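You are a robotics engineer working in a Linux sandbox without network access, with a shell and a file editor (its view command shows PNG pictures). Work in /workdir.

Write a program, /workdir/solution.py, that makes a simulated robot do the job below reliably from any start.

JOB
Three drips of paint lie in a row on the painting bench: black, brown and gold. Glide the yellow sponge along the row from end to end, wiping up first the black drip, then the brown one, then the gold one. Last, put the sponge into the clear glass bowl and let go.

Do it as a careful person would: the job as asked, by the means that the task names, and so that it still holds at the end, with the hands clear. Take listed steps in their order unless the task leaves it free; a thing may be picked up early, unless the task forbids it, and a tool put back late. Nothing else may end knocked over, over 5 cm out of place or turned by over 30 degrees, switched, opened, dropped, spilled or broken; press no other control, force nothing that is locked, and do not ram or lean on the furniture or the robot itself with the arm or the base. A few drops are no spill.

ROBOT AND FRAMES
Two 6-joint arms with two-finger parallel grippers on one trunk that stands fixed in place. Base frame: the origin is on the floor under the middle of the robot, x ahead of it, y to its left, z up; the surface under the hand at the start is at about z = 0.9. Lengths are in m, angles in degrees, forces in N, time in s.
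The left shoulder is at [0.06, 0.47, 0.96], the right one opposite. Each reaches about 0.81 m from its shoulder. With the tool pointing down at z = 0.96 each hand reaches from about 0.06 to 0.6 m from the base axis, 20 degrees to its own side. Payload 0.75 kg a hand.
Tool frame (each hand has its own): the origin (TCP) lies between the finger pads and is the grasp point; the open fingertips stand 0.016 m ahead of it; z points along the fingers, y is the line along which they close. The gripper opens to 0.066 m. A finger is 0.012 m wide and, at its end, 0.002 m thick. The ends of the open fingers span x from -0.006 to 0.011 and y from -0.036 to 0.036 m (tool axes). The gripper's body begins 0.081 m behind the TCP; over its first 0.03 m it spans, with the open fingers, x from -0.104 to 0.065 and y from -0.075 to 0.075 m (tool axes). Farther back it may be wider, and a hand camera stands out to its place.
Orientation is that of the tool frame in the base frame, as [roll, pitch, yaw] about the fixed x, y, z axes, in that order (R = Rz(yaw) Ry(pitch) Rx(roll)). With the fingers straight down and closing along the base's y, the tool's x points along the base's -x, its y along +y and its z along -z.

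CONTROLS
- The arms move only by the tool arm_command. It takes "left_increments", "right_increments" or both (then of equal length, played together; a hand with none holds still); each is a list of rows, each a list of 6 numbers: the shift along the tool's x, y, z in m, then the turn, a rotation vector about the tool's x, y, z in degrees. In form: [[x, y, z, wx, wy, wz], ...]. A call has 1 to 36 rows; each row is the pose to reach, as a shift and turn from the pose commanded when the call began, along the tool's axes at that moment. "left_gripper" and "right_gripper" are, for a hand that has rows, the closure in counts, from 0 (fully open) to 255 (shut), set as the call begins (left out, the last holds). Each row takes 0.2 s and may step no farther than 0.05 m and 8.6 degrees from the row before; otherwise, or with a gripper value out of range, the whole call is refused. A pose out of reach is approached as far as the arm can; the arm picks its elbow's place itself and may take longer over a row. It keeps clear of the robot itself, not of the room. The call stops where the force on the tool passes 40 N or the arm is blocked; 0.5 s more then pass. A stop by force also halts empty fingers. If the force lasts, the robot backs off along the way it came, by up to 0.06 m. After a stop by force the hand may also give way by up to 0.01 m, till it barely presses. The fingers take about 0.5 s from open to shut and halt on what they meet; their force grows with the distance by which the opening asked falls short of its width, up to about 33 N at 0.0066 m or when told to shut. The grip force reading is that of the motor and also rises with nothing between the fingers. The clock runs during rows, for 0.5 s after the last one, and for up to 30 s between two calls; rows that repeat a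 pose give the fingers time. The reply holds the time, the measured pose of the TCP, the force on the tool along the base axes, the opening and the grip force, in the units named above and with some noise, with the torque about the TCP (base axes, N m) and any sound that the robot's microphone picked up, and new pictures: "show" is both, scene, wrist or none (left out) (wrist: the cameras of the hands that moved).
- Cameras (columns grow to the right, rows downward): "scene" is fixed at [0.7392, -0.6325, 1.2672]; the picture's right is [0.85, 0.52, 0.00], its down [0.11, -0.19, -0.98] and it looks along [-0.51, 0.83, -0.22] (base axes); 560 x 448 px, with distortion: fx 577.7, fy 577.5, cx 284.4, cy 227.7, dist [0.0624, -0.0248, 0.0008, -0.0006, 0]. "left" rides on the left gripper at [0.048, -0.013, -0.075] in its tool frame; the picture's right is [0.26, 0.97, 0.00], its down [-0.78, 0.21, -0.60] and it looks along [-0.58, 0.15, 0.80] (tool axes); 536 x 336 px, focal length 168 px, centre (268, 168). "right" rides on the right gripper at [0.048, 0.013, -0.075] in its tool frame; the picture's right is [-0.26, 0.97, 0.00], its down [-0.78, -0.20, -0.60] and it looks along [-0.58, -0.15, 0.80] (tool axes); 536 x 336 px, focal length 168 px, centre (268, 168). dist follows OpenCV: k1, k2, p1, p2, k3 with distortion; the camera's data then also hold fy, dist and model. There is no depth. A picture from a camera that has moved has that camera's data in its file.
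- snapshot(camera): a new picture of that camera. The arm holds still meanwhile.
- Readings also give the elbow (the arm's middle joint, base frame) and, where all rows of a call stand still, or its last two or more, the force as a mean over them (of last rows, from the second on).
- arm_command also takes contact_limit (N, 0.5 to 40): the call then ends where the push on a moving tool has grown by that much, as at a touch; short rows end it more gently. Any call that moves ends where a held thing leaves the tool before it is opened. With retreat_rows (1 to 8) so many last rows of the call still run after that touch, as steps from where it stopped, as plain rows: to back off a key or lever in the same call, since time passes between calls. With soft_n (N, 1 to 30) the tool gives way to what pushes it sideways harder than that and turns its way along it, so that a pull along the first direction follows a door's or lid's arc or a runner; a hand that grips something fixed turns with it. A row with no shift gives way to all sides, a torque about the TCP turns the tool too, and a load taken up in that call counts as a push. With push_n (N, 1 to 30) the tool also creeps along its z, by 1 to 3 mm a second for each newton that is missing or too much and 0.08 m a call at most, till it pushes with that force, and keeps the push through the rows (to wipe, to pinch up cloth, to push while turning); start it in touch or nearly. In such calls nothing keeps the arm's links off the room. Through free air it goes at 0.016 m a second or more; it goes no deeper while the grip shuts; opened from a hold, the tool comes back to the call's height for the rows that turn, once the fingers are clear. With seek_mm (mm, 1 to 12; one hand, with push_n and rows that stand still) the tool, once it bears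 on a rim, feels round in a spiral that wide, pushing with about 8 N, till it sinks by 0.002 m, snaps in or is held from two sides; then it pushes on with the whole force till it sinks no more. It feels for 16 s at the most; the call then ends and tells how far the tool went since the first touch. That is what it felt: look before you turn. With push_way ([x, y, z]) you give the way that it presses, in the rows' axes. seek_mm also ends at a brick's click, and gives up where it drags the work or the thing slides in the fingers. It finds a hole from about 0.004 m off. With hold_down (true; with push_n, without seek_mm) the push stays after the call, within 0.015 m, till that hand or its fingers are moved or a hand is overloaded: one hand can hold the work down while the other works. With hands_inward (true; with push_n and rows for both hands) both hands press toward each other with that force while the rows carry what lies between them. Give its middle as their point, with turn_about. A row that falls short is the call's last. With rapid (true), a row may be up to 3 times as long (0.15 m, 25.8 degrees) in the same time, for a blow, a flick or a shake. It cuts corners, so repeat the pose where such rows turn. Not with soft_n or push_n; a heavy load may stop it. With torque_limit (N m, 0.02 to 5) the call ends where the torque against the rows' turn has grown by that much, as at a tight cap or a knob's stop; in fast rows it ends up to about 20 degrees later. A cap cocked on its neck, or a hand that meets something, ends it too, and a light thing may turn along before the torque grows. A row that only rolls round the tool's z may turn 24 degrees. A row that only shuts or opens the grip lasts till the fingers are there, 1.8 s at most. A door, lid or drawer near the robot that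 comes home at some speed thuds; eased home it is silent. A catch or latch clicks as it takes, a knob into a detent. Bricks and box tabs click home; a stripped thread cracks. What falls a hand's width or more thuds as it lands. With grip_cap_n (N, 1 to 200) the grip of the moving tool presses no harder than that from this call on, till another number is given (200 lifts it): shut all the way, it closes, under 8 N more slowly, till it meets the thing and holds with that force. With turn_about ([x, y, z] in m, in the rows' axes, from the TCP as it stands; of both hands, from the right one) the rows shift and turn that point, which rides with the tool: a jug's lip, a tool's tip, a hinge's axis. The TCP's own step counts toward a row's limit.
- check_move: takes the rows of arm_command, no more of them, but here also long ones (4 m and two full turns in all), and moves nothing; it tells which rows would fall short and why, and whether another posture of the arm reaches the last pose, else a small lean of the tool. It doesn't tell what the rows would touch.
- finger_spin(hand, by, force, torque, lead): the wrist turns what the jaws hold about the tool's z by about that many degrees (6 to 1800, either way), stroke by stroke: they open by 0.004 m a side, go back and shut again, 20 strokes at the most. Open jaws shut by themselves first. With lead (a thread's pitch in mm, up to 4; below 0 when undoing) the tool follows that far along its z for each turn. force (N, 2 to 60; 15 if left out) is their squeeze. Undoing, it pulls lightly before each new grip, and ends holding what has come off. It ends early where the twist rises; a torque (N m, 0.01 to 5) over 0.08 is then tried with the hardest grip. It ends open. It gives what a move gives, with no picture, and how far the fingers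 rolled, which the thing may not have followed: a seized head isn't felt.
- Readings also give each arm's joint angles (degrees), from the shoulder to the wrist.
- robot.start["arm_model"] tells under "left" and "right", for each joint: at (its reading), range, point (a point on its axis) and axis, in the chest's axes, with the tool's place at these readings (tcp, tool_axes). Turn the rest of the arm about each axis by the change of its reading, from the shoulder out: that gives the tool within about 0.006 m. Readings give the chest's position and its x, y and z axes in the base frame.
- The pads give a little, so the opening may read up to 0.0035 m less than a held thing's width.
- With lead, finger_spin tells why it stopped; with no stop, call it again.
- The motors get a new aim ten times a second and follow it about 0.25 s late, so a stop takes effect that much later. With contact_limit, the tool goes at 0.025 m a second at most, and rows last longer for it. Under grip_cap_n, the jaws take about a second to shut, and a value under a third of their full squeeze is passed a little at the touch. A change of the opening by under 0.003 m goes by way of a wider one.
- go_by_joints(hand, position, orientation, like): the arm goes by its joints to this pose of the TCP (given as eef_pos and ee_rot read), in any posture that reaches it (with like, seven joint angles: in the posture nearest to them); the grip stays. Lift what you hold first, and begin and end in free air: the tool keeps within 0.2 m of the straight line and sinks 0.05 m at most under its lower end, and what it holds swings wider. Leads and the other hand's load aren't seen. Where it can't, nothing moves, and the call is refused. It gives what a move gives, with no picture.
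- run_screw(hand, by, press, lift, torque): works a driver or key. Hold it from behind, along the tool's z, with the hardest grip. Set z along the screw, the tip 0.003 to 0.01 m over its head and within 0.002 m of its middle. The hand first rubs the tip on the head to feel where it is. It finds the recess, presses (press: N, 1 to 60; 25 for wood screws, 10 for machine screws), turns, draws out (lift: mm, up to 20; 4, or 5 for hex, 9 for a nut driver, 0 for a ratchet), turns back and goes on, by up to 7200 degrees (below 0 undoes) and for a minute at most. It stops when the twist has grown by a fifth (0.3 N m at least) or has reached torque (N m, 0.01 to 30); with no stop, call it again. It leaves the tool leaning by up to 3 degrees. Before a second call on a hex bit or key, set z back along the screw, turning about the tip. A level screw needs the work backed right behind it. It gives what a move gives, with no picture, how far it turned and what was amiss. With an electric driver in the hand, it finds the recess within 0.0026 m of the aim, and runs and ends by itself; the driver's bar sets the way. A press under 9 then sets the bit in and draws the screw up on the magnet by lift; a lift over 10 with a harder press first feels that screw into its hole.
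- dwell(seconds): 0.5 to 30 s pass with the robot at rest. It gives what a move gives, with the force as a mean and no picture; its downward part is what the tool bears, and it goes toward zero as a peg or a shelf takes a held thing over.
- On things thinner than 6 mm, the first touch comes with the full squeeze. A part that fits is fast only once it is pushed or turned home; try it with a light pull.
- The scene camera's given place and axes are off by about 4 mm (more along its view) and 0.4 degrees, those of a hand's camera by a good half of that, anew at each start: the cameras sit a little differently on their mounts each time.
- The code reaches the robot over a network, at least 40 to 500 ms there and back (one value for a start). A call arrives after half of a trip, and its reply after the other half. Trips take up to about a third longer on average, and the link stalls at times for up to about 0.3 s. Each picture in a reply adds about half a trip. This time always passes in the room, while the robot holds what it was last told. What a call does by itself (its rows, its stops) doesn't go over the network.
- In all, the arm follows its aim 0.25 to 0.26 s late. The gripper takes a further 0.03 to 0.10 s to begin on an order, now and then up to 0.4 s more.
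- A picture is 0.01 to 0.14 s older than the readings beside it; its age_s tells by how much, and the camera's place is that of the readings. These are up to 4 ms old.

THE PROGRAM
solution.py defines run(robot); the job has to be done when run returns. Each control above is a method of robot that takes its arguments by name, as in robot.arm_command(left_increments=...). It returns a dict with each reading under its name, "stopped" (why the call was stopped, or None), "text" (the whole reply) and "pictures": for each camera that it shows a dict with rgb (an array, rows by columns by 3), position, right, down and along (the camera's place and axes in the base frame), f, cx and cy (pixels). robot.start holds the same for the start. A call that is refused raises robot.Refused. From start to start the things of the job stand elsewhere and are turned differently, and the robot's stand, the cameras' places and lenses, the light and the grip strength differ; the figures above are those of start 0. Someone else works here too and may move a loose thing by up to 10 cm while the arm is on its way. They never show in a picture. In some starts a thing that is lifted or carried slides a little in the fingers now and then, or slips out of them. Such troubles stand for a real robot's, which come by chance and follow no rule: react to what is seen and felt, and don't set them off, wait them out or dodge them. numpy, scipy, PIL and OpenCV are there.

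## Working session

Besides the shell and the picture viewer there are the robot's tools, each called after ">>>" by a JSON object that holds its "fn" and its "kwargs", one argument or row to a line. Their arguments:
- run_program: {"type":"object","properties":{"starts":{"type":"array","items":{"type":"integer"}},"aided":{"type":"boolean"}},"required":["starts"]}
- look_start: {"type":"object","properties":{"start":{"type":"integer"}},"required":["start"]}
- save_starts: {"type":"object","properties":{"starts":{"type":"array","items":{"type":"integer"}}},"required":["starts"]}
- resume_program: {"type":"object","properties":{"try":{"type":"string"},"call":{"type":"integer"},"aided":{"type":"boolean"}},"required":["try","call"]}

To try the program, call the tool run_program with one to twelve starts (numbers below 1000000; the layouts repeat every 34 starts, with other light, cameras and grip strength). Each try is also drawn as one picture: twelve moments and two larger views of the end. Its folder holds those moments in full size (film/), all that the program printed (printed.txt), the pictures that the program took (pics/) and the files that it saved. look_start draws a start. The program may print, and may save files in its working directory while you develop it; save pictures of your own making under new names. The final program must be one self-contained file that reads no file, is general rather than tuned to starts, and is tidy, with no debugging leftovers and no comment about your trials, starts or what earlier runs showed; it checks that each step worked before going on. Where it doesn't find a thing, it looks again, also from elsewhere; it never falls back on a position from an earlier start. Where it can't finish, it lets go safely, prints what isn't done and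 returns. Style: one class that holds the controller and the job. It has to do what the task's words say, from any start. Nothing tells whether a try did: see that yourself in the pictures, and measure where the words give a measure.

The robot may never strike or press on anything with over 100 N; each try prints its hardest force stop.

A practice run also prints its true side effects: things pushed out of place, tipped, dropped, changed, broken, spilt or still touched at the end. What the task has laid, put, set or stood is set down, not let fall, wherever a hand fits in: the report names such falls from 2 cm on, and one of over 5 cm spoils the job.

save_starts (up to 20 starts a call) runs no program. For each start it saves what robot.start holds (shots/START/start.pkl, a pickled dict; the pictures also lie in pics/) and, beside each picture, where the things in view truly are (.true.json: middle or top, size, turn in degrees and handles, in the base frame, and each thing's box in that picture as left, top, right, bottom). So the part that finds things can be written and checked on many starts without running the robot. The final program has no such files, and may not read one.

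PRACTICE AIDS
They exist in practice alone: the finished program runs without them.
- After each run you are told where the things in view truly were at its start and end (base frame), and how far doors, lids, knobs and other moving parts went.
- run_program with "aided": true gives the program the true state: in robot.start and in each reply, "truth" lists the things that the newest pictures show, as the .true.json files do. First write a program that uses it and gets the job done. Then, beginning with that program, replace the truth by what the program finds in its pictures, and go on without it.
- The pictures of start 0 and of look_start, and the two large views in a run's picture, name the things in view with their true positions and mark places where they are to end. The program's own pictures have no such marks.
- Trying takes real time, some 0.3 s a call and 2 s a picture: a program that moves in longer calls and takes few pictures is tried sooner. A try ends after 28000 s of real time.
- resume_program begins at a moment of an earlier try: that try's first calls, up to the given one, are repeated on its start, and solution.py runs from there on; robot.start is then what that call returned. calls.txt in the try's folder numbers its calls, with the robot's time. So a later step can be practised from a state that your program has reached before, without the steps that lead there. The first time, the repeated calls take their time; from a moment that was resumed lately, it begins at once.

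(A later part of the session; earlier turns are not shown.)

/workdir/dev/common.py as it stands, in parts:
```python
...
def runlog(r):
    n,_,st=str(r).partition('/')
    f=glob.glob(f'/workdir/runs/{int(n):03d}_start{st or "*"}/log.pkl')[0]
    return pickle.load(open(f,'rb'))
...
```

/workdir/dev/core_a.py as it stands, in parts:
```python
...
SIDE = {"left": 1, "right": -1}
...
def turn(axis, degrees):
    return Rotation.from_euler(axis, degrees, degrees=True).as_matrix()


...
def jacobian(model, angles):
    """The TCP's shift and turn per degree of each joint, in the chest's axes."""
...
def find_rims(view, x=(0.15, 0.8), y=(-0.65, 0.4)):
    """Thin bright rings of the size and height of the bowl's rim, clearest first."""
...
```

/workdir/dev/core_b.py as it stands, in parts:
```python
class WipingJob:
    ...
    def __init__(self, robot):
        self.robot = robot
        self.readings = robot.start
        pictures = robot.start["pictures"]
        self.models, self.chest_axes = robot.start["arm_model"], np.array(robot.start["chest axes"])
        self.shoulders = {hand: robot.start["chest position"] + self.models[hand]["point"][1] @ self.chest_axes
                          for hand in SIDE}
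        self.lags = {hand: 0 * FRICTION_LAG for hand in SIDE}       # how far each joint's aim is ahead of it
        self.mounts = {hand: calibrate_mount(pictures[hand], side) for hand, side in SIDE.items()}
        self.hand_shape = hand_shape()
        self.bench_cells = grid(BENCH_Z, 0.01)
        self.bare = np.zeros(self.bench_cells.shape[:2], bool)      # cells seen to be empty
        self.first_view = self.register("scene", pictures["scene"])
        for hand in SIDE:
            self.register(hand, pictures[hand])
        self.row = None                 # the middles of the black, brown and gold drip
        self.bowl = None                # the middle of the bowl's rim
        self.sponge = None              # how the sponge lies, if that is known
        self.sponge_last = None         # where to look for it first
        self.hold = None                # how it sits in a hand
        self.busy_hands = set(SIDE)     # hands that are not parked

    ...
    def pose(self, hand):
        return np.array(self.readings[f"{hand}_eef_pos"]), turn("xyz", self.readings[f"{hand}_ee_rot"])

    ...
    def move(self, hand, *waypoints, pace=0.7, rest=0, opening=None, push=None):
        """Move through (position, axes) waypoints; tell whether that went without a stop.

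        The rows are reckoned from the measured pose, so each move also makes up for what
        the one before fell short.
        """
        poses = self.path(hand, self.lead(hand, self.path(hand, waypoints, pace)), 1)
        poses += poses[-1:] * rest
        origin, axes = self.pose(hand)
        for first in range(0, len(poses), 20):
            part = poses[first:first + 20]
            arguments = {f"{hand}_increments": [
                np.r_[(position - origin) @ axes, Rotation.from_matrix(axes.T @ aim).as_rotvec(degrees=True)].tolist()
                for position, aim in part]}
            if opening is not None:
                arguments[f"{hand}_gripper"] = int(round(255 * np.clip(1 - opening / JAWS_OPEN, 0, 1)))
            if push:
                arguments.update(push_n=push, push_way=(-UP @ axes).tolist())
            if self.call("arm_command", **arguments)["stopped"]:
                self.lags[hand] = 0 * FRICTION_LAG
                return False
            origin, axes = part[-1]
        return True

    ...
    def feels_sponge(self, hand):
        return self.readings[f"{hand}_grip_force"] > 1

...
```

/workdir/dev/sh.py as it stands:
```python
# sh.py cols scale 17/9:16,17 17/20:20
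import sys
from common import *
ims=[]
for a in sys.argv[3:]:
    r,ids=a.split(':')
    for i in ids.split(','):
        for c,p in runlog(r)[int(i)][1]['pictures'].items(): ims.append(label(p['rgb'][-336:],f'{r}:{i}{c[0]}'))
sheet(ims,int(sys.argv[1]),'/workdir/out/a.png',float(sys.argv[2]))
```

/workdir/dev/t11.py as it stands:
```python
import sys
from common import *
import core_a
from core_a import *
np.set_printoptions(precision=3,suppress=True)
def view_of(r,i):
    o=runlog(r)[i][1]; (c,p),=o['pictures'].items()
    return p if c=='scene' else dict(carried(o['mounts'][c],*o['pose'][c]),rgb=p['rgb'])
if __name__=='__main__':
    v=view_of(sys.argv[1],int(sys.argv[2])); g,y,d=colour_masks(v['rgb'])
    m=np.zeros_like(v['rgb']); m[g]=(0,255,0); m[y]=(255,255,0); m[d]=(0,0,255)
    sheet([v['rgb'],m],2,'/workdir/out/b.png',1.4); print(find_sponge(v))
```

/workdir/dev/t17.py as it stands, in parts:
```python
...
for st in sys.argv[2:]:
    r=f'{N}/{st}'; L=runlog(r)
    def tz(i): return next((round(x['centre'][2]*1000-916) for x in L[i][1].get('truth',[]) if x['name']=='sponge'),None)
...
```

```bash
cd /workdir/dev; ./tr 19 26 61 73 | grep ' \. ' | sed 's/F \[[^]]*\]//'; python3 - <<'E'
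from t11 import *
L=runlog('19/26')
for i in (55,57,58,69,70,71,73): 
    if 'right_joint angles' in L[i][1]: print(i,L[i][1]['right_joint angles'])
print([l for l in L[73][1]['text'].split('\n') if 'reach' in l][0][:330])
for r,i in (('19/29',74),('19/2',65),('19/6',91)):
    v=view_of(r,i); x,y=v['position'][:2]; print([(q.centre,round(float(q.support),2),round(float(q.clarity),2)) for q in find_rims(v,(x-.2,x+.2),(y-.2,y+.2))[:2]])
E
./tr 19 2 28 31 | sed 's/F \[[^]]*\]//'; python3 sh.py 3 0.7 19/29:74 19/2:65 19/6:91; ls ../runs/019_start26/film | paste -s
```

```text
61 . r 6 P [0.4718,-0.2395,0.9339] [-179.4,50.3,106.2]  0.0415 6.1 [0.479,-0.241,0.924]
62 . r 6 P [0.4722,-0.2394,0.9283] [179.4,50.0,105.4]  0.0417 5.7 [0.48,-0.24,0.919]
63 . r 6 P [0.4727,-0.2393,0.9246] [178.5,49.8,104.7]  0.042 6.4 [0.48,-0.24,0.917]
64 . r 1 [0.4721,-0.2398,0.9263] [179.1,50.0,105.1]  0.0416 5.7 [0.48,-0.24,0.918]
65 . r 1 [0.4726,-0.2389,0.9296] [179.0,49.9,104.9]  0.0415 6.4 [0.48,-0.24,0.92]
66 . r 4 [0.473,-0.2385,0.9295] [178.9,49.8,104.9]  0.0655 0.1 [0.482,-0.24,0.916]
67 . r 5 [0.4708,-0.2398,0.9436] [-178.3,50.7,107.2]  0.0655 0.0 [0.48,-0.24,0.919]
68 . r 4 [0.4713,-0.239,0.9454] [-178.7,50.6,106.8]  0.0405 0.0 [0.469,-0.241,0.92]
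69 . r 4 [0.4714,-0.2388,0.9475] [-178.9,50.5,106.5]  0.0652 0.1 [0.481,-0.236,0.921]
70 . r 20 [0.2782,-0.4738,1.1392] [178.2,0.3,179.9]  0.0657 0.0 [-0.205,-0.269,0.016]
71 . r 1 [0.2781,-0.4745,1.1398] [178.1,0.4,180.0]  0.0657 0.1 [-0.205,-0.269,0.016]
73 . r 20 [0.453,-0.2606,1.0531] [158.3,-0.8,-77.2]  0.0657 0.0 [-0.205,-0.269,0.016]
55 [46.3, 18.7, 0.0, 109.0, -74.5, 35.6, 102.5]
57 [44.1, 41.3, 0.0, 58.8, -44.3, 108.4, 114.1]
58 [44.1, 42.6, 0.0, 62.6, -43.2, 104.6, 117.8]
69 [45.7, 40.7, 0.0, 63.6, -43.0, 102.9, 120.2]
70 [-2.7, -24.7, 0.0, 98.9, 1.9, 105.6, -2.1]
71 [-2.9, -24.7, 0.0, 98.9, 2.0, 105.6, -2.4]
73 [26.2, 36.6, 0.0, 39.2, 5.1, 125.4, -74.4]
right hand out of reach, approached as far as the arm can: row 20 (row 20: joint 5 at its end (1 is at the shoulder); short by 0.009 m and 3.0 degrees)
[(array([ 0.304, -0.227,  0.981]), 0.31, 0.99), (array([ 0.428, -0.371,  0.966]), 0.17, 0.28)]
[(array([ 0.581, -0.43 ,  0.961]), 0.12, 0.35), (array([ 0.511, -0.348,  0.965]), 0.11, 0.18)]
[(array([ 0.401, -0.379,  0.982]), 0.31, 0.98), (array([ 0.521, -0.549,  0.964]), 0.12, 0.28)]
28 . l 1 P [0.5037,-0.0829,0.9306] [-177.3,45.4,130.3]  0.0542 4.7 [0.518,-0.079,0.915]
28 glide () -> True 
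28 plan_handover (((right,0),(right,10),(right,20))) -> ([0.4 -0.05 0.9 ],-51.623) 
29 . l 12 [0.4854,-0.0862,0.9754] [-175.9,42.1,130.4]  0.0561 3.1 [0.497,-0.085,0.954]
29 !! ['stopped in row 5 (left hand): the held thing left the tool; the commanded pose is now the measured one'] stopped in row 5 (left hand): the hel
29 miss [93. -42. 23.]
30 . l 10 [0.4818,-0.0819,0.9773] [-175.9,41.0,130.4]  0.0576 2.4 [0.493,-0.081,0.956]
30 !! ['stopped in row 2 (left hand): the held thing left the tool; the commanded pose is now the measured one'] stopped in row 2 (left hand): the hel
30 miss [89. -38. 24.]
31 . l 10 [0.394,-0.0456,0.9475] [-176.9,45.1,130.5]  0.0544 2.9 [0.41,-0.044,0.926]
00_0s.png	01_13s.png	02_31s.png	03_44s.png	04_56s.png	05_62s.png	06_83s.png	07_96s.png	08_105s.png	09_111s.png	10_137s.png	11_144s.png
```

View /workdir/out/a.png

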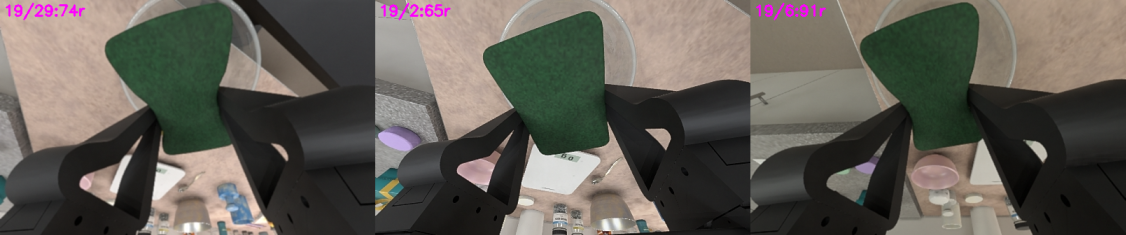

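```bash
cd /workdir/dev; cat > t22.py <<'E'
from t11 import *
np.set_printoptions(precision=2,suppress=True,linewidth=200)
N=sys.argv[1]; M={'short':[],'long':[]}
for st in sys.argv[2:]:
    L=runlog(f'{N}/{st}'); cl=[]
    for h in SIDE:
        m=L[0][1]['arm_model'][h]; S=[]; o0=L[0][1]
        for i,(n,o) in enumerate(L):
            if n!='arm_command': continue
            k=o['args']
            if h+'_increments' in k:
                d=np.array(k[h+'_increments'][-1]); R=turn('xyz',o0[h+'_ee_rot']); J=jacobian(m,np.array(o[h+'_joint angles']))
                err=np.r_[np.array(o0[h+'_eef_pos'])+R@d[:3]-o[h+'_eef_pos'],Rotation.from_matrix(R@Rotation.from_rotvec(d[3:],degrees=True).as_matrix()@turn('xyz',o[h+'_ee_rot']).T).as_rotvec()]
                dq=np.subtract(o[h+'_joint angles'],o0[h+'_joint angles']); dc=dq+np.linalg.lstsq(J,err,rcond=1e-3)[0]
                short=np.linalg.norm(d[:3])<0.06 and 'push_n' not in k
                S.append((dc,dq,bool(o['stopped']),short))
                if 'miss' in o and not o['stopped'] and 'out of reach' not in o['text']: M['short' if short else 'long'].append(o['miss']*1000)
                if k.get(h+'_gripper',0)>0 and o[h+'_grip_force']>1: cl.append(f"{k[h+'_gripper']}:{o[h+'_width']*1000:.0f}/{o[h+'_grip_force']}{'!' if o['stopped'] else ''}")
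            o0=o
        if len(S)<20: continue
        ds=np.arange(0,2.5,0.05); cost=[]
        for dl in ds:
            e=np.zeros(7); r=[]
            for dc,dq,stp,sh in S:
                if sh and not stp: r.append(e+dc-np.clip(e+dc,-dl,dl)-dq)
                e=np.clip(e+dc-dq,-dl,dl)*(not stp)
            cost.append(np.mean(np.abs(r),0))
        print(st,h[0],np.delete(ds[np.array(cost).argmin(0)],2),end=' ')
    print(' '.join(cl[:6]))
for k,v in M.items(): v=np.array(v); print(k,len(v),'xy',np.percentile(np.linalg.norm(v[:,:2],axis=1),[50,90,99]),'z',np.percentile(v[:,2],[1,10,50,90,99]))
E
python3 t22.py 19 1 2 6 9 20 22 26 29; python3 -c "
from common import *
print([k for k in runlog('19/26')[73][1] if not k.startswith(('left','right'))])"; ./tr 19 26 39 46 | sed 's/F \[[^]]*\]//'
```

```text
1 l [0.   1.05 0.55 0.2  0.   0.1 ] 1 r [0.05 1.1  0.7  0.25 0.05 0.35] 99:45/5.8! 82:44/6.3 99:43/5.6! 90:47/4.0
2 l [0.3  0.65 0.65 0.05 0.3  0.25] 2 r [0.25 1.25 0.4  0.25 0.15 0.4 ] 99:54/2.7! 46:54/4.0 99:44/6.3! 86:45/6.3 99:55/1.8! 43:56/2.7
6 l [0.45 2.45 0.4  0.5  0.2  0.1 ] 6 r [0.2 0.9 0.4 0.2 0.1 0.4] 99:44/6.9! 85:48/4.5 99:42/7.3! 91:44/7.4 99:42/5.8! 94:42/5.7
9 r [0.2  1.1  0.8  0.15 0.5  0.4 ] 99:45/5.8! 83:38/8.4 99:40/2.0 178:23/2.7! 165:24/3.6
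20 l [0.1  0.65 0.65 0.25 0.3  0.4 ] 20 r [0.25 1.2  0.2  0.1  0.   0.45] 99:43/8.0 99:41/2.6 99:44/2.5 99:44/1.9 99:42/2.9 99:42/5.9
22 l [0.2  0.85 0.6  0.05 0.4  0.25] 22 r [0.15 0.   0.45 0.15 0.3  0.35] 99:42/7.2 99:42/5.5
26 l [0.2  1.15 1.   0.4  0.05 0.05] 26 r [0.15 1.45 0.7  0.   0.4  0.05] 99:42/6.7 99:41/7.0
29 l [0.35 0.35 0.45 0.05 0.5  0.35] 29 r [0.2  0.95 0.35 0.1  0.15 0.3 ] 99:42/7.4 99:41/6.9 99:41/6.8 99:44/5.3! 83:45/5.8 99:42/5.6!
short 518 xy [0.85 1.96 4.86] z [-16.17  -4.7   -0.33   2.2   11.81]
long 142 xy [ 2.22  5.41 12.35] z [-16.29  -8.7   -2.25   1.23   7.08]
['stopped', 'text', 'time_s', 'chest position', 'chest axes', 'truth', 'pictures', 'args']
39 . r 1 [0.4367,0.1116,0.9514] [150.6,47.3,-143.4]  0.0661 0.0 [0.429,0.131,0.916]
40 . r 1 [0.4295,0.1147,0.9472] [158.1,48.6,-137.2]  0.0661 0.0 [0.425,0.135,0.916]
40 miss [-1. 0. -8.]
41 . r 2 [0.4248,0.117,0.9495] [166.7,50.4,-131.0]  0.0661 0.0 [0.423,0.137,0.918]
42 . r 2 [0.4219,0.1199,0.948] [176.1,51.6,-124.2]  0.0661 0.0 [0.421,0.139,0.918]
43 SS 0.011 
44 . r 1 [0.4223,0.1206,0.9484] [-178.5,51.6,-122.1]  0.0661 0.1 [0.421,0.139,0.916]
44 miss [-0. 0. 13.]
45 . r 1 [0.4236,0.121,0.9344] [-177.7,50.9,-121.5]  0.0661 0.1 [0.421,0.139,0.916]
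46 . r 4 [0.4233,0.1208,0.9339] [-177.7,50.7,-121.6]  0.041 7.0 [0.421,0.139,0.916]
46 pick (right,50,56.156,1) -> True 
```

```bash
cd /workdir/dev; ls; wc -l core_a.py core_b.py dbg.py; cat core_a.py
```

```text
base.py
bowl.npy
common.py
core_a.py
core_a.v1
core_b.py
core_b.v1
dbg.py
e1.py
e2.py
e3.py
e4.py
e5.py
e6.py
e7.py
e8.py
moves.pkl
sh.py
show.py
t1.py
t10.py
t11.py
t12.py
t13.py
t14.py
t15.py
t16.py
t17.py
t18.py
t19.py
t2.py
t20.py
t21.py
t22.py
t3.py
t4.py
t5.py
t6.py
t7.py
t8.py
t9.py
tr
vis.py
  372 core_a.py
  586 core_b.py
   60 dbg.py
 1018 total
"""Wipe a row of three paint drips with the sponge, then put the sponge into the glass bowl.

The scene camera gives the layout. The sponge is about as wide as the jaws open and the arms
are soft, so gripping and placing are steered by the hand cameras, relative to the fingers.
Where one arm cannot do the next step, the sponge is handed over by way of the bench.
"""
from itertools import permutations, product
from types import SimpleNamespace as Record

import cv2
import numpy as np
from scipy import ndimage
from scipy.optimize import least_squares
from scipy.spatial.transform import Rotation

UP = np.array([0.0, 0.0, 1.0])
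SIDE = {"left": 1, "right": -1}

# The things of the job (m).
BENCH_Z = 0.9
SPONGE_FLAT = (0.095, 0.065, 0.032)
SPONGE_ON_EDGE = (0.095, 0.032, 0.065)
SCOURER = 0.006                     # thickness of the sponge's green layer
RIM_RADIUS = 0.0635
RIM_Z = BENCH_Z + 0.079
SEAT_DEPTH = 0.062                  # under the rim, where the bowl is as narrow as the sponge

# The robot (m). Tool-frame figures are the left hand's; the right one is its mirror image.
UPPER_ARM, FOREARM, HAND = 0.306, 0.300, 0.200
WRIST_REACH = 0.595
JAWS_OPEN = 0.066
ROW_SHIFT, ROW_TURN = 0.048, 8.3    # the most that one row may hold
FRICTION_LAG = np.array([0.05, 0.75, 0, 0.45, 0.1, 0.3, 0.25])      # degrees by which a moving joint trails
FINGERTIP = np.array([0.005, 0.034, 0.018])
FINGER_EDGES = np.array([
    [[0.0172, -0.034, -0.0087], [0.0079, -0.034, 0.0181], [-0.0035, -0.034, 0.0185], [-0.0057, -0.034, 0.0041]],
    [[-0.0081, 0.034, -0.0079], [-0.0026, 0.034, 0.0178], [0.0080, 0.034, 0.0173], [0.0153, 0.034, -0.0070]]])
GRIP_DEPTH = 0.021                  # of the fingertips under the sponge's top
SQUEEZE = 0.62                      # share of its width to which the sponge is pinched
LEANS = (0, 10, 20, 30, 35, 40, 45, 50)
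WIPE_N = 4
STROKE_MARGINS = ((0.07, 0.055), (0.07, 0.04), (0.04, 0.025), (0.01, 0.005))   # before black, past gold


# ---------------------------------------------------------------- geometry

def unit(vectors):
    return vectors / (np.linalg.norm(vectors, axis=-1, keepdims=True) + 1e-12)


def apart(a, b):
    """Distance along the bench."""
    return np.linalg.norm((a - b)[..., :2], axis=-1)


def wrap(degrees):
    return (degrees + 180) % 360 - 180


def bearing(vector):
    return np.degrees(np.arctan2(vector[1], vector[0]))


def turn(axis, degrees):
    return Rotation.from_euler(axis, degrees, degrees=True).as_matrix()


def tool_axes(heading, lean):
    """Fingers down, then leant by `lean` degrees so that they point toward `heading`."""
    return turn("z", heading) @ turn("y", 180 - lean)


def jacobian(model, angles):
    """The TCP's shift and turn per degree of each joint, in the chest's axes."""
    points, axes = np.vstack([model["point"], model["tcp"]]), np.array(model["axis"])
    for k, angle in enumerate(angles - model["at"]):
        swing = Rotation.from_rotvec(angle * axes[k], degrees=True)
        points[k:], axes[k:] = points[k] + swing.apply(points[k:] - points[k]), swing.apply(axes[k:])
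    return np.radians(np.hstack([np.cross(axes, points[-1] - points[:-1]), axes]).T)


def grid(z, step, x=(0.15, 0.8), y=(-0.65, 0.65)):
    xs, ys = np.meshgrid(np.arange(*x, step), np.arange(*y, step), indexing="ij")
    return np.stack([xs, ys, np.full_like(xs, z)], -1)


def circle(radius, count):
    angles = np.linspace(0, 2 * np.pi, count, endpoint=False)
    return radius * np.stack([np.cos(angles), np.sin(angles), np.zeros(count)], 1)


def sponge_shape(size, depth):
    """Points whose convex hull is the upper `depth` of the rounded sponge, about its middle."""
    corner, bevel = 0.008, 0.0017
    around = circle(1, 20) @ turn("z", 9)
    middles = np.sign(around) * (np.array(size) / 2 - corner)
    levels = ((0, bevel), (0.3 * bevel, 0.3 * bevel), (bevel, 0), (depth, 0))
    return np.vstack([middles + (corner - inset) * around + (size[2] / 2 - down) * UP
                      for down, inset in levels])


def hand_shape():
    """Points on the outside of the hand (fingers, rail, camera, motor), in the tool frame."""
    slices = ((0.018, -0.01, 0.011, 0.036), (-0.02, -0.015, 0.018, 0.055), (-0.05, -0.025, 0.025, 0.068),
              (-0.075, -0.04, 0.035, 0.075), (-0.11, -0.04, 0.035, 0.075), (-0.065, 0.03, 0.065, 0.03),
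              (-0.11, -0.104, 0.065, 0.03), (-0.16, -0.04, 0.04, 0.04), (-0.21, -0.04, 0.04, 0.04))
    return np.array([(x, y, z) for z, low, high, half in slices
                     for x in np.linspace(low, high, 3) for y in np.linspace(-half, half, 5)])


# ---------------------------------------------------------------- cameras

def project(view, points):
    offset = points - view["position"]
    depth = np.maximum(offset @ view["along"], 1e-3)
    x, y = offset @ view["right"] / depth, offset @ view["down"] / depth
    if "dist" in view:
        k1, k2, p1, p2, k3 = view["dist"]
        x, y = np.clip(x, -0.9, 0.9), np.clip(y, -0.9, 0.9)
        r2 = x * x + y * y
        gain = 1 + r2 * (k1 + r2 * (k2 + r2 * k3))
        x, y = (x * gain + 2 * p1 * x * y + p2 * (r2 + 2 * x * x),
                y * gain + p1 * (r2 + 2 * y * y) + 2 * p2 * x * y)
    return np.stack([view["f"] * x + view["cx"], view.get("fy", view["f"]) * y + view["cy"]], -1) - 0.5


def on_plane(view, pixels, z):
    """Where the rays through the pixels meet the level plane at height z."""
    lens = np.array([[view["f"], 0, view["cx"]], [0, view.get("fy", view["f"]), view["cy"]], [0, 0, 1]])
    xy = cv2.undistortPoints(pixels.reshape(-1, 1, 2) + 0.5, lens, np.array(view.get("dist", np.zeros(5))))[:, 0]
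    rays = xy[:, :1] * view["right"] + xy[:, 1:] * view["down"] + view["along"]
    return view["position"] + rays * (z - view["position"][2]) / np.minimum(rays[:, 2:], -1e-3)


def sample(image, pixels):
    """The image at a table of pixel places; 0 outside it."""
    pixels = pixels.astype(np.float32)
    return cv2.remap(image.astype(np.float32), pixels[..., 0], pixels[..., 1], cv2.INTER_LINEAR)


def carried(mount, position, axes):
    """A hand camera's view in the base frame, for this pose of its tool."""
    return dict(mount, position=position + axes @ mount["position"],
                **{name: axes @ mount[name] for name in ("right", "down", "along")})


def calibrate_mount(picture, side):
    """A hand camera in its tool frame, shifted till the open fingers lie where they are seen."""
    mount = dict(position=np.array([0.0477, -0.0126 * side, -0.075]),
                 right=np.array([0.2561 * side, 0.9667, 0.0]),
                 down=np.array([-0.7758, 0.2055 * side, -0.5965]),
                 along=np.array([-0.5766, 0.1528 * side, 0.8026]),
                 f=picture["f"], cx=picture["cx"], cy=picture["cy"], on_hand=True)
    shares = np.linspace(0.2, 0.8, 8)[:, None]
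    spans = [span for edge in FINGER_EDGES * [1, side, 1] for span in zip(edge, edge[1:])]
    points = np.vstack([a + shares * (b - a) for a, b in spans])
    normals = unit(np.repeat([project(mount, b) - project(mount, a) for a, b in spans], len(shares), 0))
    normals = normals[:, ::-1] * [side, -side]

    def misfit(shift, found, sharp):
        return np.r_[((project(mount, points - shift) - found) * normals).sum(1)[sharp], shift / 0.004]

    shift = np.zeros(3)
    for reach in (12, 5, 3):
        steps = np.arange(-reach, reach + 0.01, 0.25)
        expected = project(mount, points - shift)
        profiles = sample(picture["rgb"].mean(2), expected[:, None] + normals[:, None] * steps[:, None])
        rise = ndimage.gaussian_filter1d(profiles, 3, axis=1, order=1, mode="nearest")
        found = expected + normals * steps[rise.argmax(1)][:, None]
        shift = least_squares(misfit, shift, loss="cauchy", f_scale=reach / 6, x_scale=0.001,
                              args=(found, rise.max(1) > 2)).x
    return dict(mount, position=mount["position"] + shift)


# ---------------------------------------------------------------- finding things

def colour_masks(rgb):
    """Which pixels are green, which yellow, and which as dark as the robot."""
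    r, g, b = cv2.split(cv2.GaussianBlur(rgb.astype(np.float32), (0, 0), 0.7))
    green = (g > 1.15 * r + 3) & (g > 1.08 * b + 2)
    yellow = (g > 1.45 * b + 4) & (r < 1.45 * g) & ~green
    return green, yellow, (r < 0.45 * np.percentile(r, 75)) & ~green & ~yellow


def tint(view, points):
    """How much lighter, redder and bluer than the bench a table of points looks (log ratios)."""
    plain = view["rgb"] * ~np.any(colour_masks(view["rgb"]), 0)[..., None]
    bench = sample(plain, project(view, grid(BENCH_Z, 0.01, (0.28, 0.58), (-0.45, 0.45))))
    bench = bench[bench.min(-1) > 50]
    reference = np.median(bench, 0) if len(bench) else view["rgb"].mean((0, 1))
    r, g, b = np.moveaxis(np.log((sample(view["rgb"], project(view, points)) + 8) / (reference + 8)), -1, 0)
    return g, r - g, b - g


def bare_bench(light, red, blue):
    return (light > -0.4) & (light < 0.3) & (abs(red) < 0.055) & (abs(blue) < 0.1)


def stands_on_bench(view, place):
    around = np.r_[place[:2], BENCH_Z] + circle(0.09, 24)
    return bare_bench(*tint(view, around[None])).mean() > 0.15


def blobs(mask, least):
    """The connected parts of a mask, largest first."""
    _, labels, stats, _ = cv2.connectedComponentsWithStats(mask.astype(np.uint8))
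    areas = stats[1:, cv2.CC_STAT_AREA]
    return [labels == 1 + k for k in np.argsort(-areas) if areas[k] >= least]


def outline(rgb, mask, hidden):
    """Sub-pixel points on a blob's edge, without those where something may hide it."""
    contour = max(cv2.findContours(mask.astype(np.uint8), cv2.RETR_EXTERNAL, cv2.CHAIN_APPROX_NONE)[0], key=len)
    points = ndimage.gaussian_filter1d(contour[:, 0].astype(float), 1.5, axis=0, mode="wrap")
    normals = unit(np.roll(points, -1, 0) - np.roll(points, 1, 0))[:, ::-1] * [-1, 1]
    steps = np.arange(-2.0, 4.01, 0.5)
    places = points[:, None] + normals[:, None] * steps[:, None]
    profiles = sample(rgb, places)
    outer = profiles[:, -2:].mean(1, keepdims=True)
    change = profiles[:, :2].mean(1, keepdims=True) - outer
    inside = np.clip(((profiles - outer) * change).sum(2) / ((change ** 2).sum(2) + 1e-6), 0, 1)
    points = points + normals * (steps[0] - 0.25 + 0.5 * inside.sum(1))[:, None]
    return points[sample(~hidden, places[:, -2:]).min(1) > 0.9]


def hull_distance(corners, points):
    """How far the points lie outside the convex hull of the corners."""
    hull = corners[cv2.convexHull(corners.astype(np.float32), returnPoints=False)[:, 0]]
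    normals = unit(np.roll(hull, -1, 0) - hull)[:, ::-1] * [1, -1]
    return (points @ normals.T - (hull * normals).sum(1)).max(1)


def fit_sponge(view, mask, hidden, size, depth, expected=None):
    """The pose in which the sponge's upper `depth` has this blob's outline, or None."""
    spots = on_plane(view, np.argwhere(mask)[::3, ::-1], BENCH_Z + size[2] - depth / 2)
    box_middle, _, box_yaw = cv2.minAreaRect(1000 * spots[:, :2].astype(np.float32))
    middle = np.r_[np.divide(box_middle, 1000), BENCH_Z + size[2] / 2]
    edge = outline(view["rgb"], mask, hidden)
    guesses = [np.r_[expected.centre, 0, 0, bearing(expected.axes[:, 0])]] if expected else []
    if 0.015 < np.median(apart(spots, middle)) < 0.08 and 0.1 < middle[0] < 0.75 and abs(middle[1]) < 0.6:
        guesses += [np.r_[middle, 0, 0, box_yaw + more] for more in (0, 45, 90, 135)]
    if len(edge) < 30 or not guesses:
        return None
    edge = edge[::1 + len(edge) // 200]
    shape = sponge_shape(size, depth)
    height_slack, tilt_slack = (0.03, 0.2) if "on_hand" in view else (0.002, 0.005)

    def pose(values):
        return values[:3], Rotation.from_rotvec([*values[3:5], 0]).as_matrix() @ turn("z", values[5])

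    def corners(values):
        centre, axes = pose(values)
        return project(view, centre + shape @ axes.T)

    def misfit(values, stiffness):
        level = np.r_[(values[2] - middle[2]) / height_slack, values[3:5] / tilt_slack]
        return np.r_[hull_distance(corners(values), edge), stiffness * level]

    def solve(values, stiffness, rounds):
        return least_squares(misfit, values, loss="soft_l1", f_scale=0.3 * stiffness ** 0.5, max_nfev=rounds,
                             x_scale=[0.001, 0.001, 0.001, 0.02, 0.02, 1], args=(stiffness,))

    rough = min((solve(guess, 30, 15) for guess in guesses), key=lambda fit: fit.cost)
    fit = solve(rough.x, 1, 40)
    centre, axes = pose(fit.x)
    hull = cv2.convexHull(np.rint(corners(fit.x)).astype(np.int32))
    in_sight = (cv2.fillConvexPoly(np.zeros(mask.shape, np.uint8), hull, 1) > 0) & ~hidden
    top = centre + (grid(0.5, 0.1, (-0.45, 0.5), (-0.45, 0.5)) * size) @ axes.T
    error = np.abs(fit.fun).mean() / (0.4 + 0.004 * np.sqrt(mask.sum()))
    if (error > 1 or sample(~hidden, project(view, top)).mean() < 0.45 or mask[in_sight].sum() <= 0.8 * in_sight.sum()
            or axes[2, 2] < 0.7 or not -0.035 < centre[2] - middle[2] < 0.09):
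        return None
    return Record(centre=centre, axes=axes, size=size, error=error)


def find_sponge(view, expected=None):
    """The sponge's middle, axes (length, width, up) and size as it lies, or None."""
    green, yellow, dark = colour_masks(view["rgb"])
    fits = [fit_sponge(view, blob, dark, SPONGE_FLAT, SCOURER, expected) for blob in blobs(green, 120)[:4]]
    if not any(fits):
        whole = ndimage.binary_closing(green | yellow, np.ones((3, 3)))
        fits = [fit_sponge(view, blob, dark, size, size[2] - 0.001, expected)
                for blob in blobs(whole, 200)[:4] for size in (SPONGE_FLAT, SPONGE_ON_EDGE)]
        fits = [fit for fit in fits if fit and (expected and apart(fit.centre, expected.centre) < 0.03
                                                or stands_on_bench(view, fit.centre))]
    return min(filter(None, fits), key=lambda fit: fit.error, default=None)


def find_drips(view):
    """Dark or golden patches of a drip's size that have bare bench all round."""
    step = 0.002
    places = grid(BENCH_Z, step)
    light, red, blue = tint(view, places)
    marked = ndimage.binary_opening(ndimage.binary_closing(~bare_bench(light, red, blue), iterations=2), iterations=2)
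    drips = []
    for blob in blobs(marked, 0.0008 / step ** 2):
        narrow, wide = 4 * np.sqrt(np.linalg.eigvalsh(np.cov(places[blob][:, :2].T)))
        golden = np.percentile(blue[blob], 30) < -0.25
        if narrow > 0.03 and wide < 0.075 and (golden or np.percentile(light[blob], 30) < -0.5):
            drips.append(Record(centre=places[blob].mean(0), golden=golden, red=np.median(red[blob])))
    return drips


def find_row(drips):
    """The middles of the black, the brown and the gold drip, or None."""
    rows = []
    for black, brown, gold in permutations(drips, 3):
        crooked = apart(brown.centre, (black.centre + gold.centre) / 2)
        if (gold.golden and not black.golden and not brown.golden and brown.red > black.red - 0.05
                and crooked < 0.025 and 0.1 < apart(black.centre, gold.centre) < 0.3):
            rows.append((crooked, np.array([black.centre, brown.centre, gold.centre])))
    return min(rows, key=lambda row: row[0])[1] if rows else None


def ridge_map(view):
    """Per pixel the curvature (xx, xy, yy) of the blue channel, and whether the view is free."""
    blue = np.log(view["rgb"][..., 2].astype(np.float32) + 20)
    curvature = [ndimage.gaussian_filter(blue, 1.2, order=order) for order in ((0, 2), (1, 1), (2, 0))]
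    free = ~np.any(colour_masks(view["rgb"]), 0) if "on_hand" in view else np.ones(blue.shape, bool)
    return np.dstack(curvature + [ndimage.binary_erosion(free, iterations=4)]).astype(np.float32)


def ridge(samples, tangents):
    """From -1 to 1: how clearly a thin bright line runs along the tangents."""
    x, y = np.moveaxis(unit(tangents), -1, 0)
    xx, xy, yy, free = np.moveaxis(samples, -1, 0)
    across = xx * y * y - 2 * xy * x * y + yy * x * x
    return free * np.tanh(-120 * (across + 0.5 * abs(xx + yy - across)))


def find_rims(view, x=(0.15, 0.8), y=(-0.65, 0.4)):
    """Thin bright rings of the size and height of the bowl's rim, clearest first."""
    step, ridges = 0.002, ridge_map(view)
    scales = np.linspace(0.88, 1.12, 9) if "on_hand" in view else (0.97, 1, 1.03)
    places = grid(RIM_Z, step, x, y)
    pixels = project(view, places).astype(np.float32)
    samples, (along_x, along_y) = sample(ridges, pixels), np.gradient(pixels, axis=(0, 1))
    votes = np.zeros((len(scales), *places.shape[:2]), np.float32)
    for out in circle(1, 48)[:24, :2].astype(np.float32):
        lines = cv2.dilate(ridge(samples, along_y * out[0] - along_x * out[1]), np.ones((2, 2)))
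        for layer, scale in zip(votes, scales):
            shift = np.rint(scale * RIM_RADIUS / step * out).astype(int)
            layer += np.roll(lines, shift, (0, 1)) + np.roll(lines, -shift, (0, 1))
    nudges = np.array(list(product(range(-2, 3), repeat=3)))
    rims = []
    for _ in range(8):
        layer, row, column = np.unravel_index(votes.argmax(), votes.shape)
        votes[:, apart(places, places[row, column]) < 0.015] = -np.inf
        sight = (places[row, column] - view["position"]) / scales[layer]
        centre = view["position"] + sight
        for size in (1, 0.4):
            centres = centre + size * nudges @ np.array([[0.001, 0, 0], [0, 0.001, 0], 0.008 * sight])
            ring = project(view, centres[:, None] + circle(RIM_RADIUS, 96))
            on_ring = sample(ridges, ring)
            support = ridge(on_ring, np.roll(ring, 1, 1) - np.roll(ring, -1, 1)).mean(1)
            best = support.argmax()
            centre, seen = centres[best], on_ring[best, :, 3].mean()
        rims.append(Record(centre=centre, support=support[best], clarity=support[best] / max(seen, 0.01)))
    return sorted(rims, key=lambda rim: -rim.support)


def find_bowl(view):
    """The middle of the bowl's rim: a ring over a patch where the bench shows through, greyed."""
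    for rim in find_rims(view):
        if rim.support < 0.5 or rim.clarity < (0.75 if "on_hand" in view else 0.6):
            continue
        centre = on_plane(view, project(view, rim.centre), RIM_Z)[0]
        foot = grid(BENCH_Z + 0.015, 0.008, (-0.028, 0.03), (-0.028, 0.03)) + centre * [1, 1, 0]
        light, red, blue = (np.median(part) for part in tint(view, foot))
        if -0.45 < light < 0.05 and -0.115 < red < -0.012 and -0.03 < blue < 0.04 and stands_on_bench(view, centre):
            return centre
    return None
```

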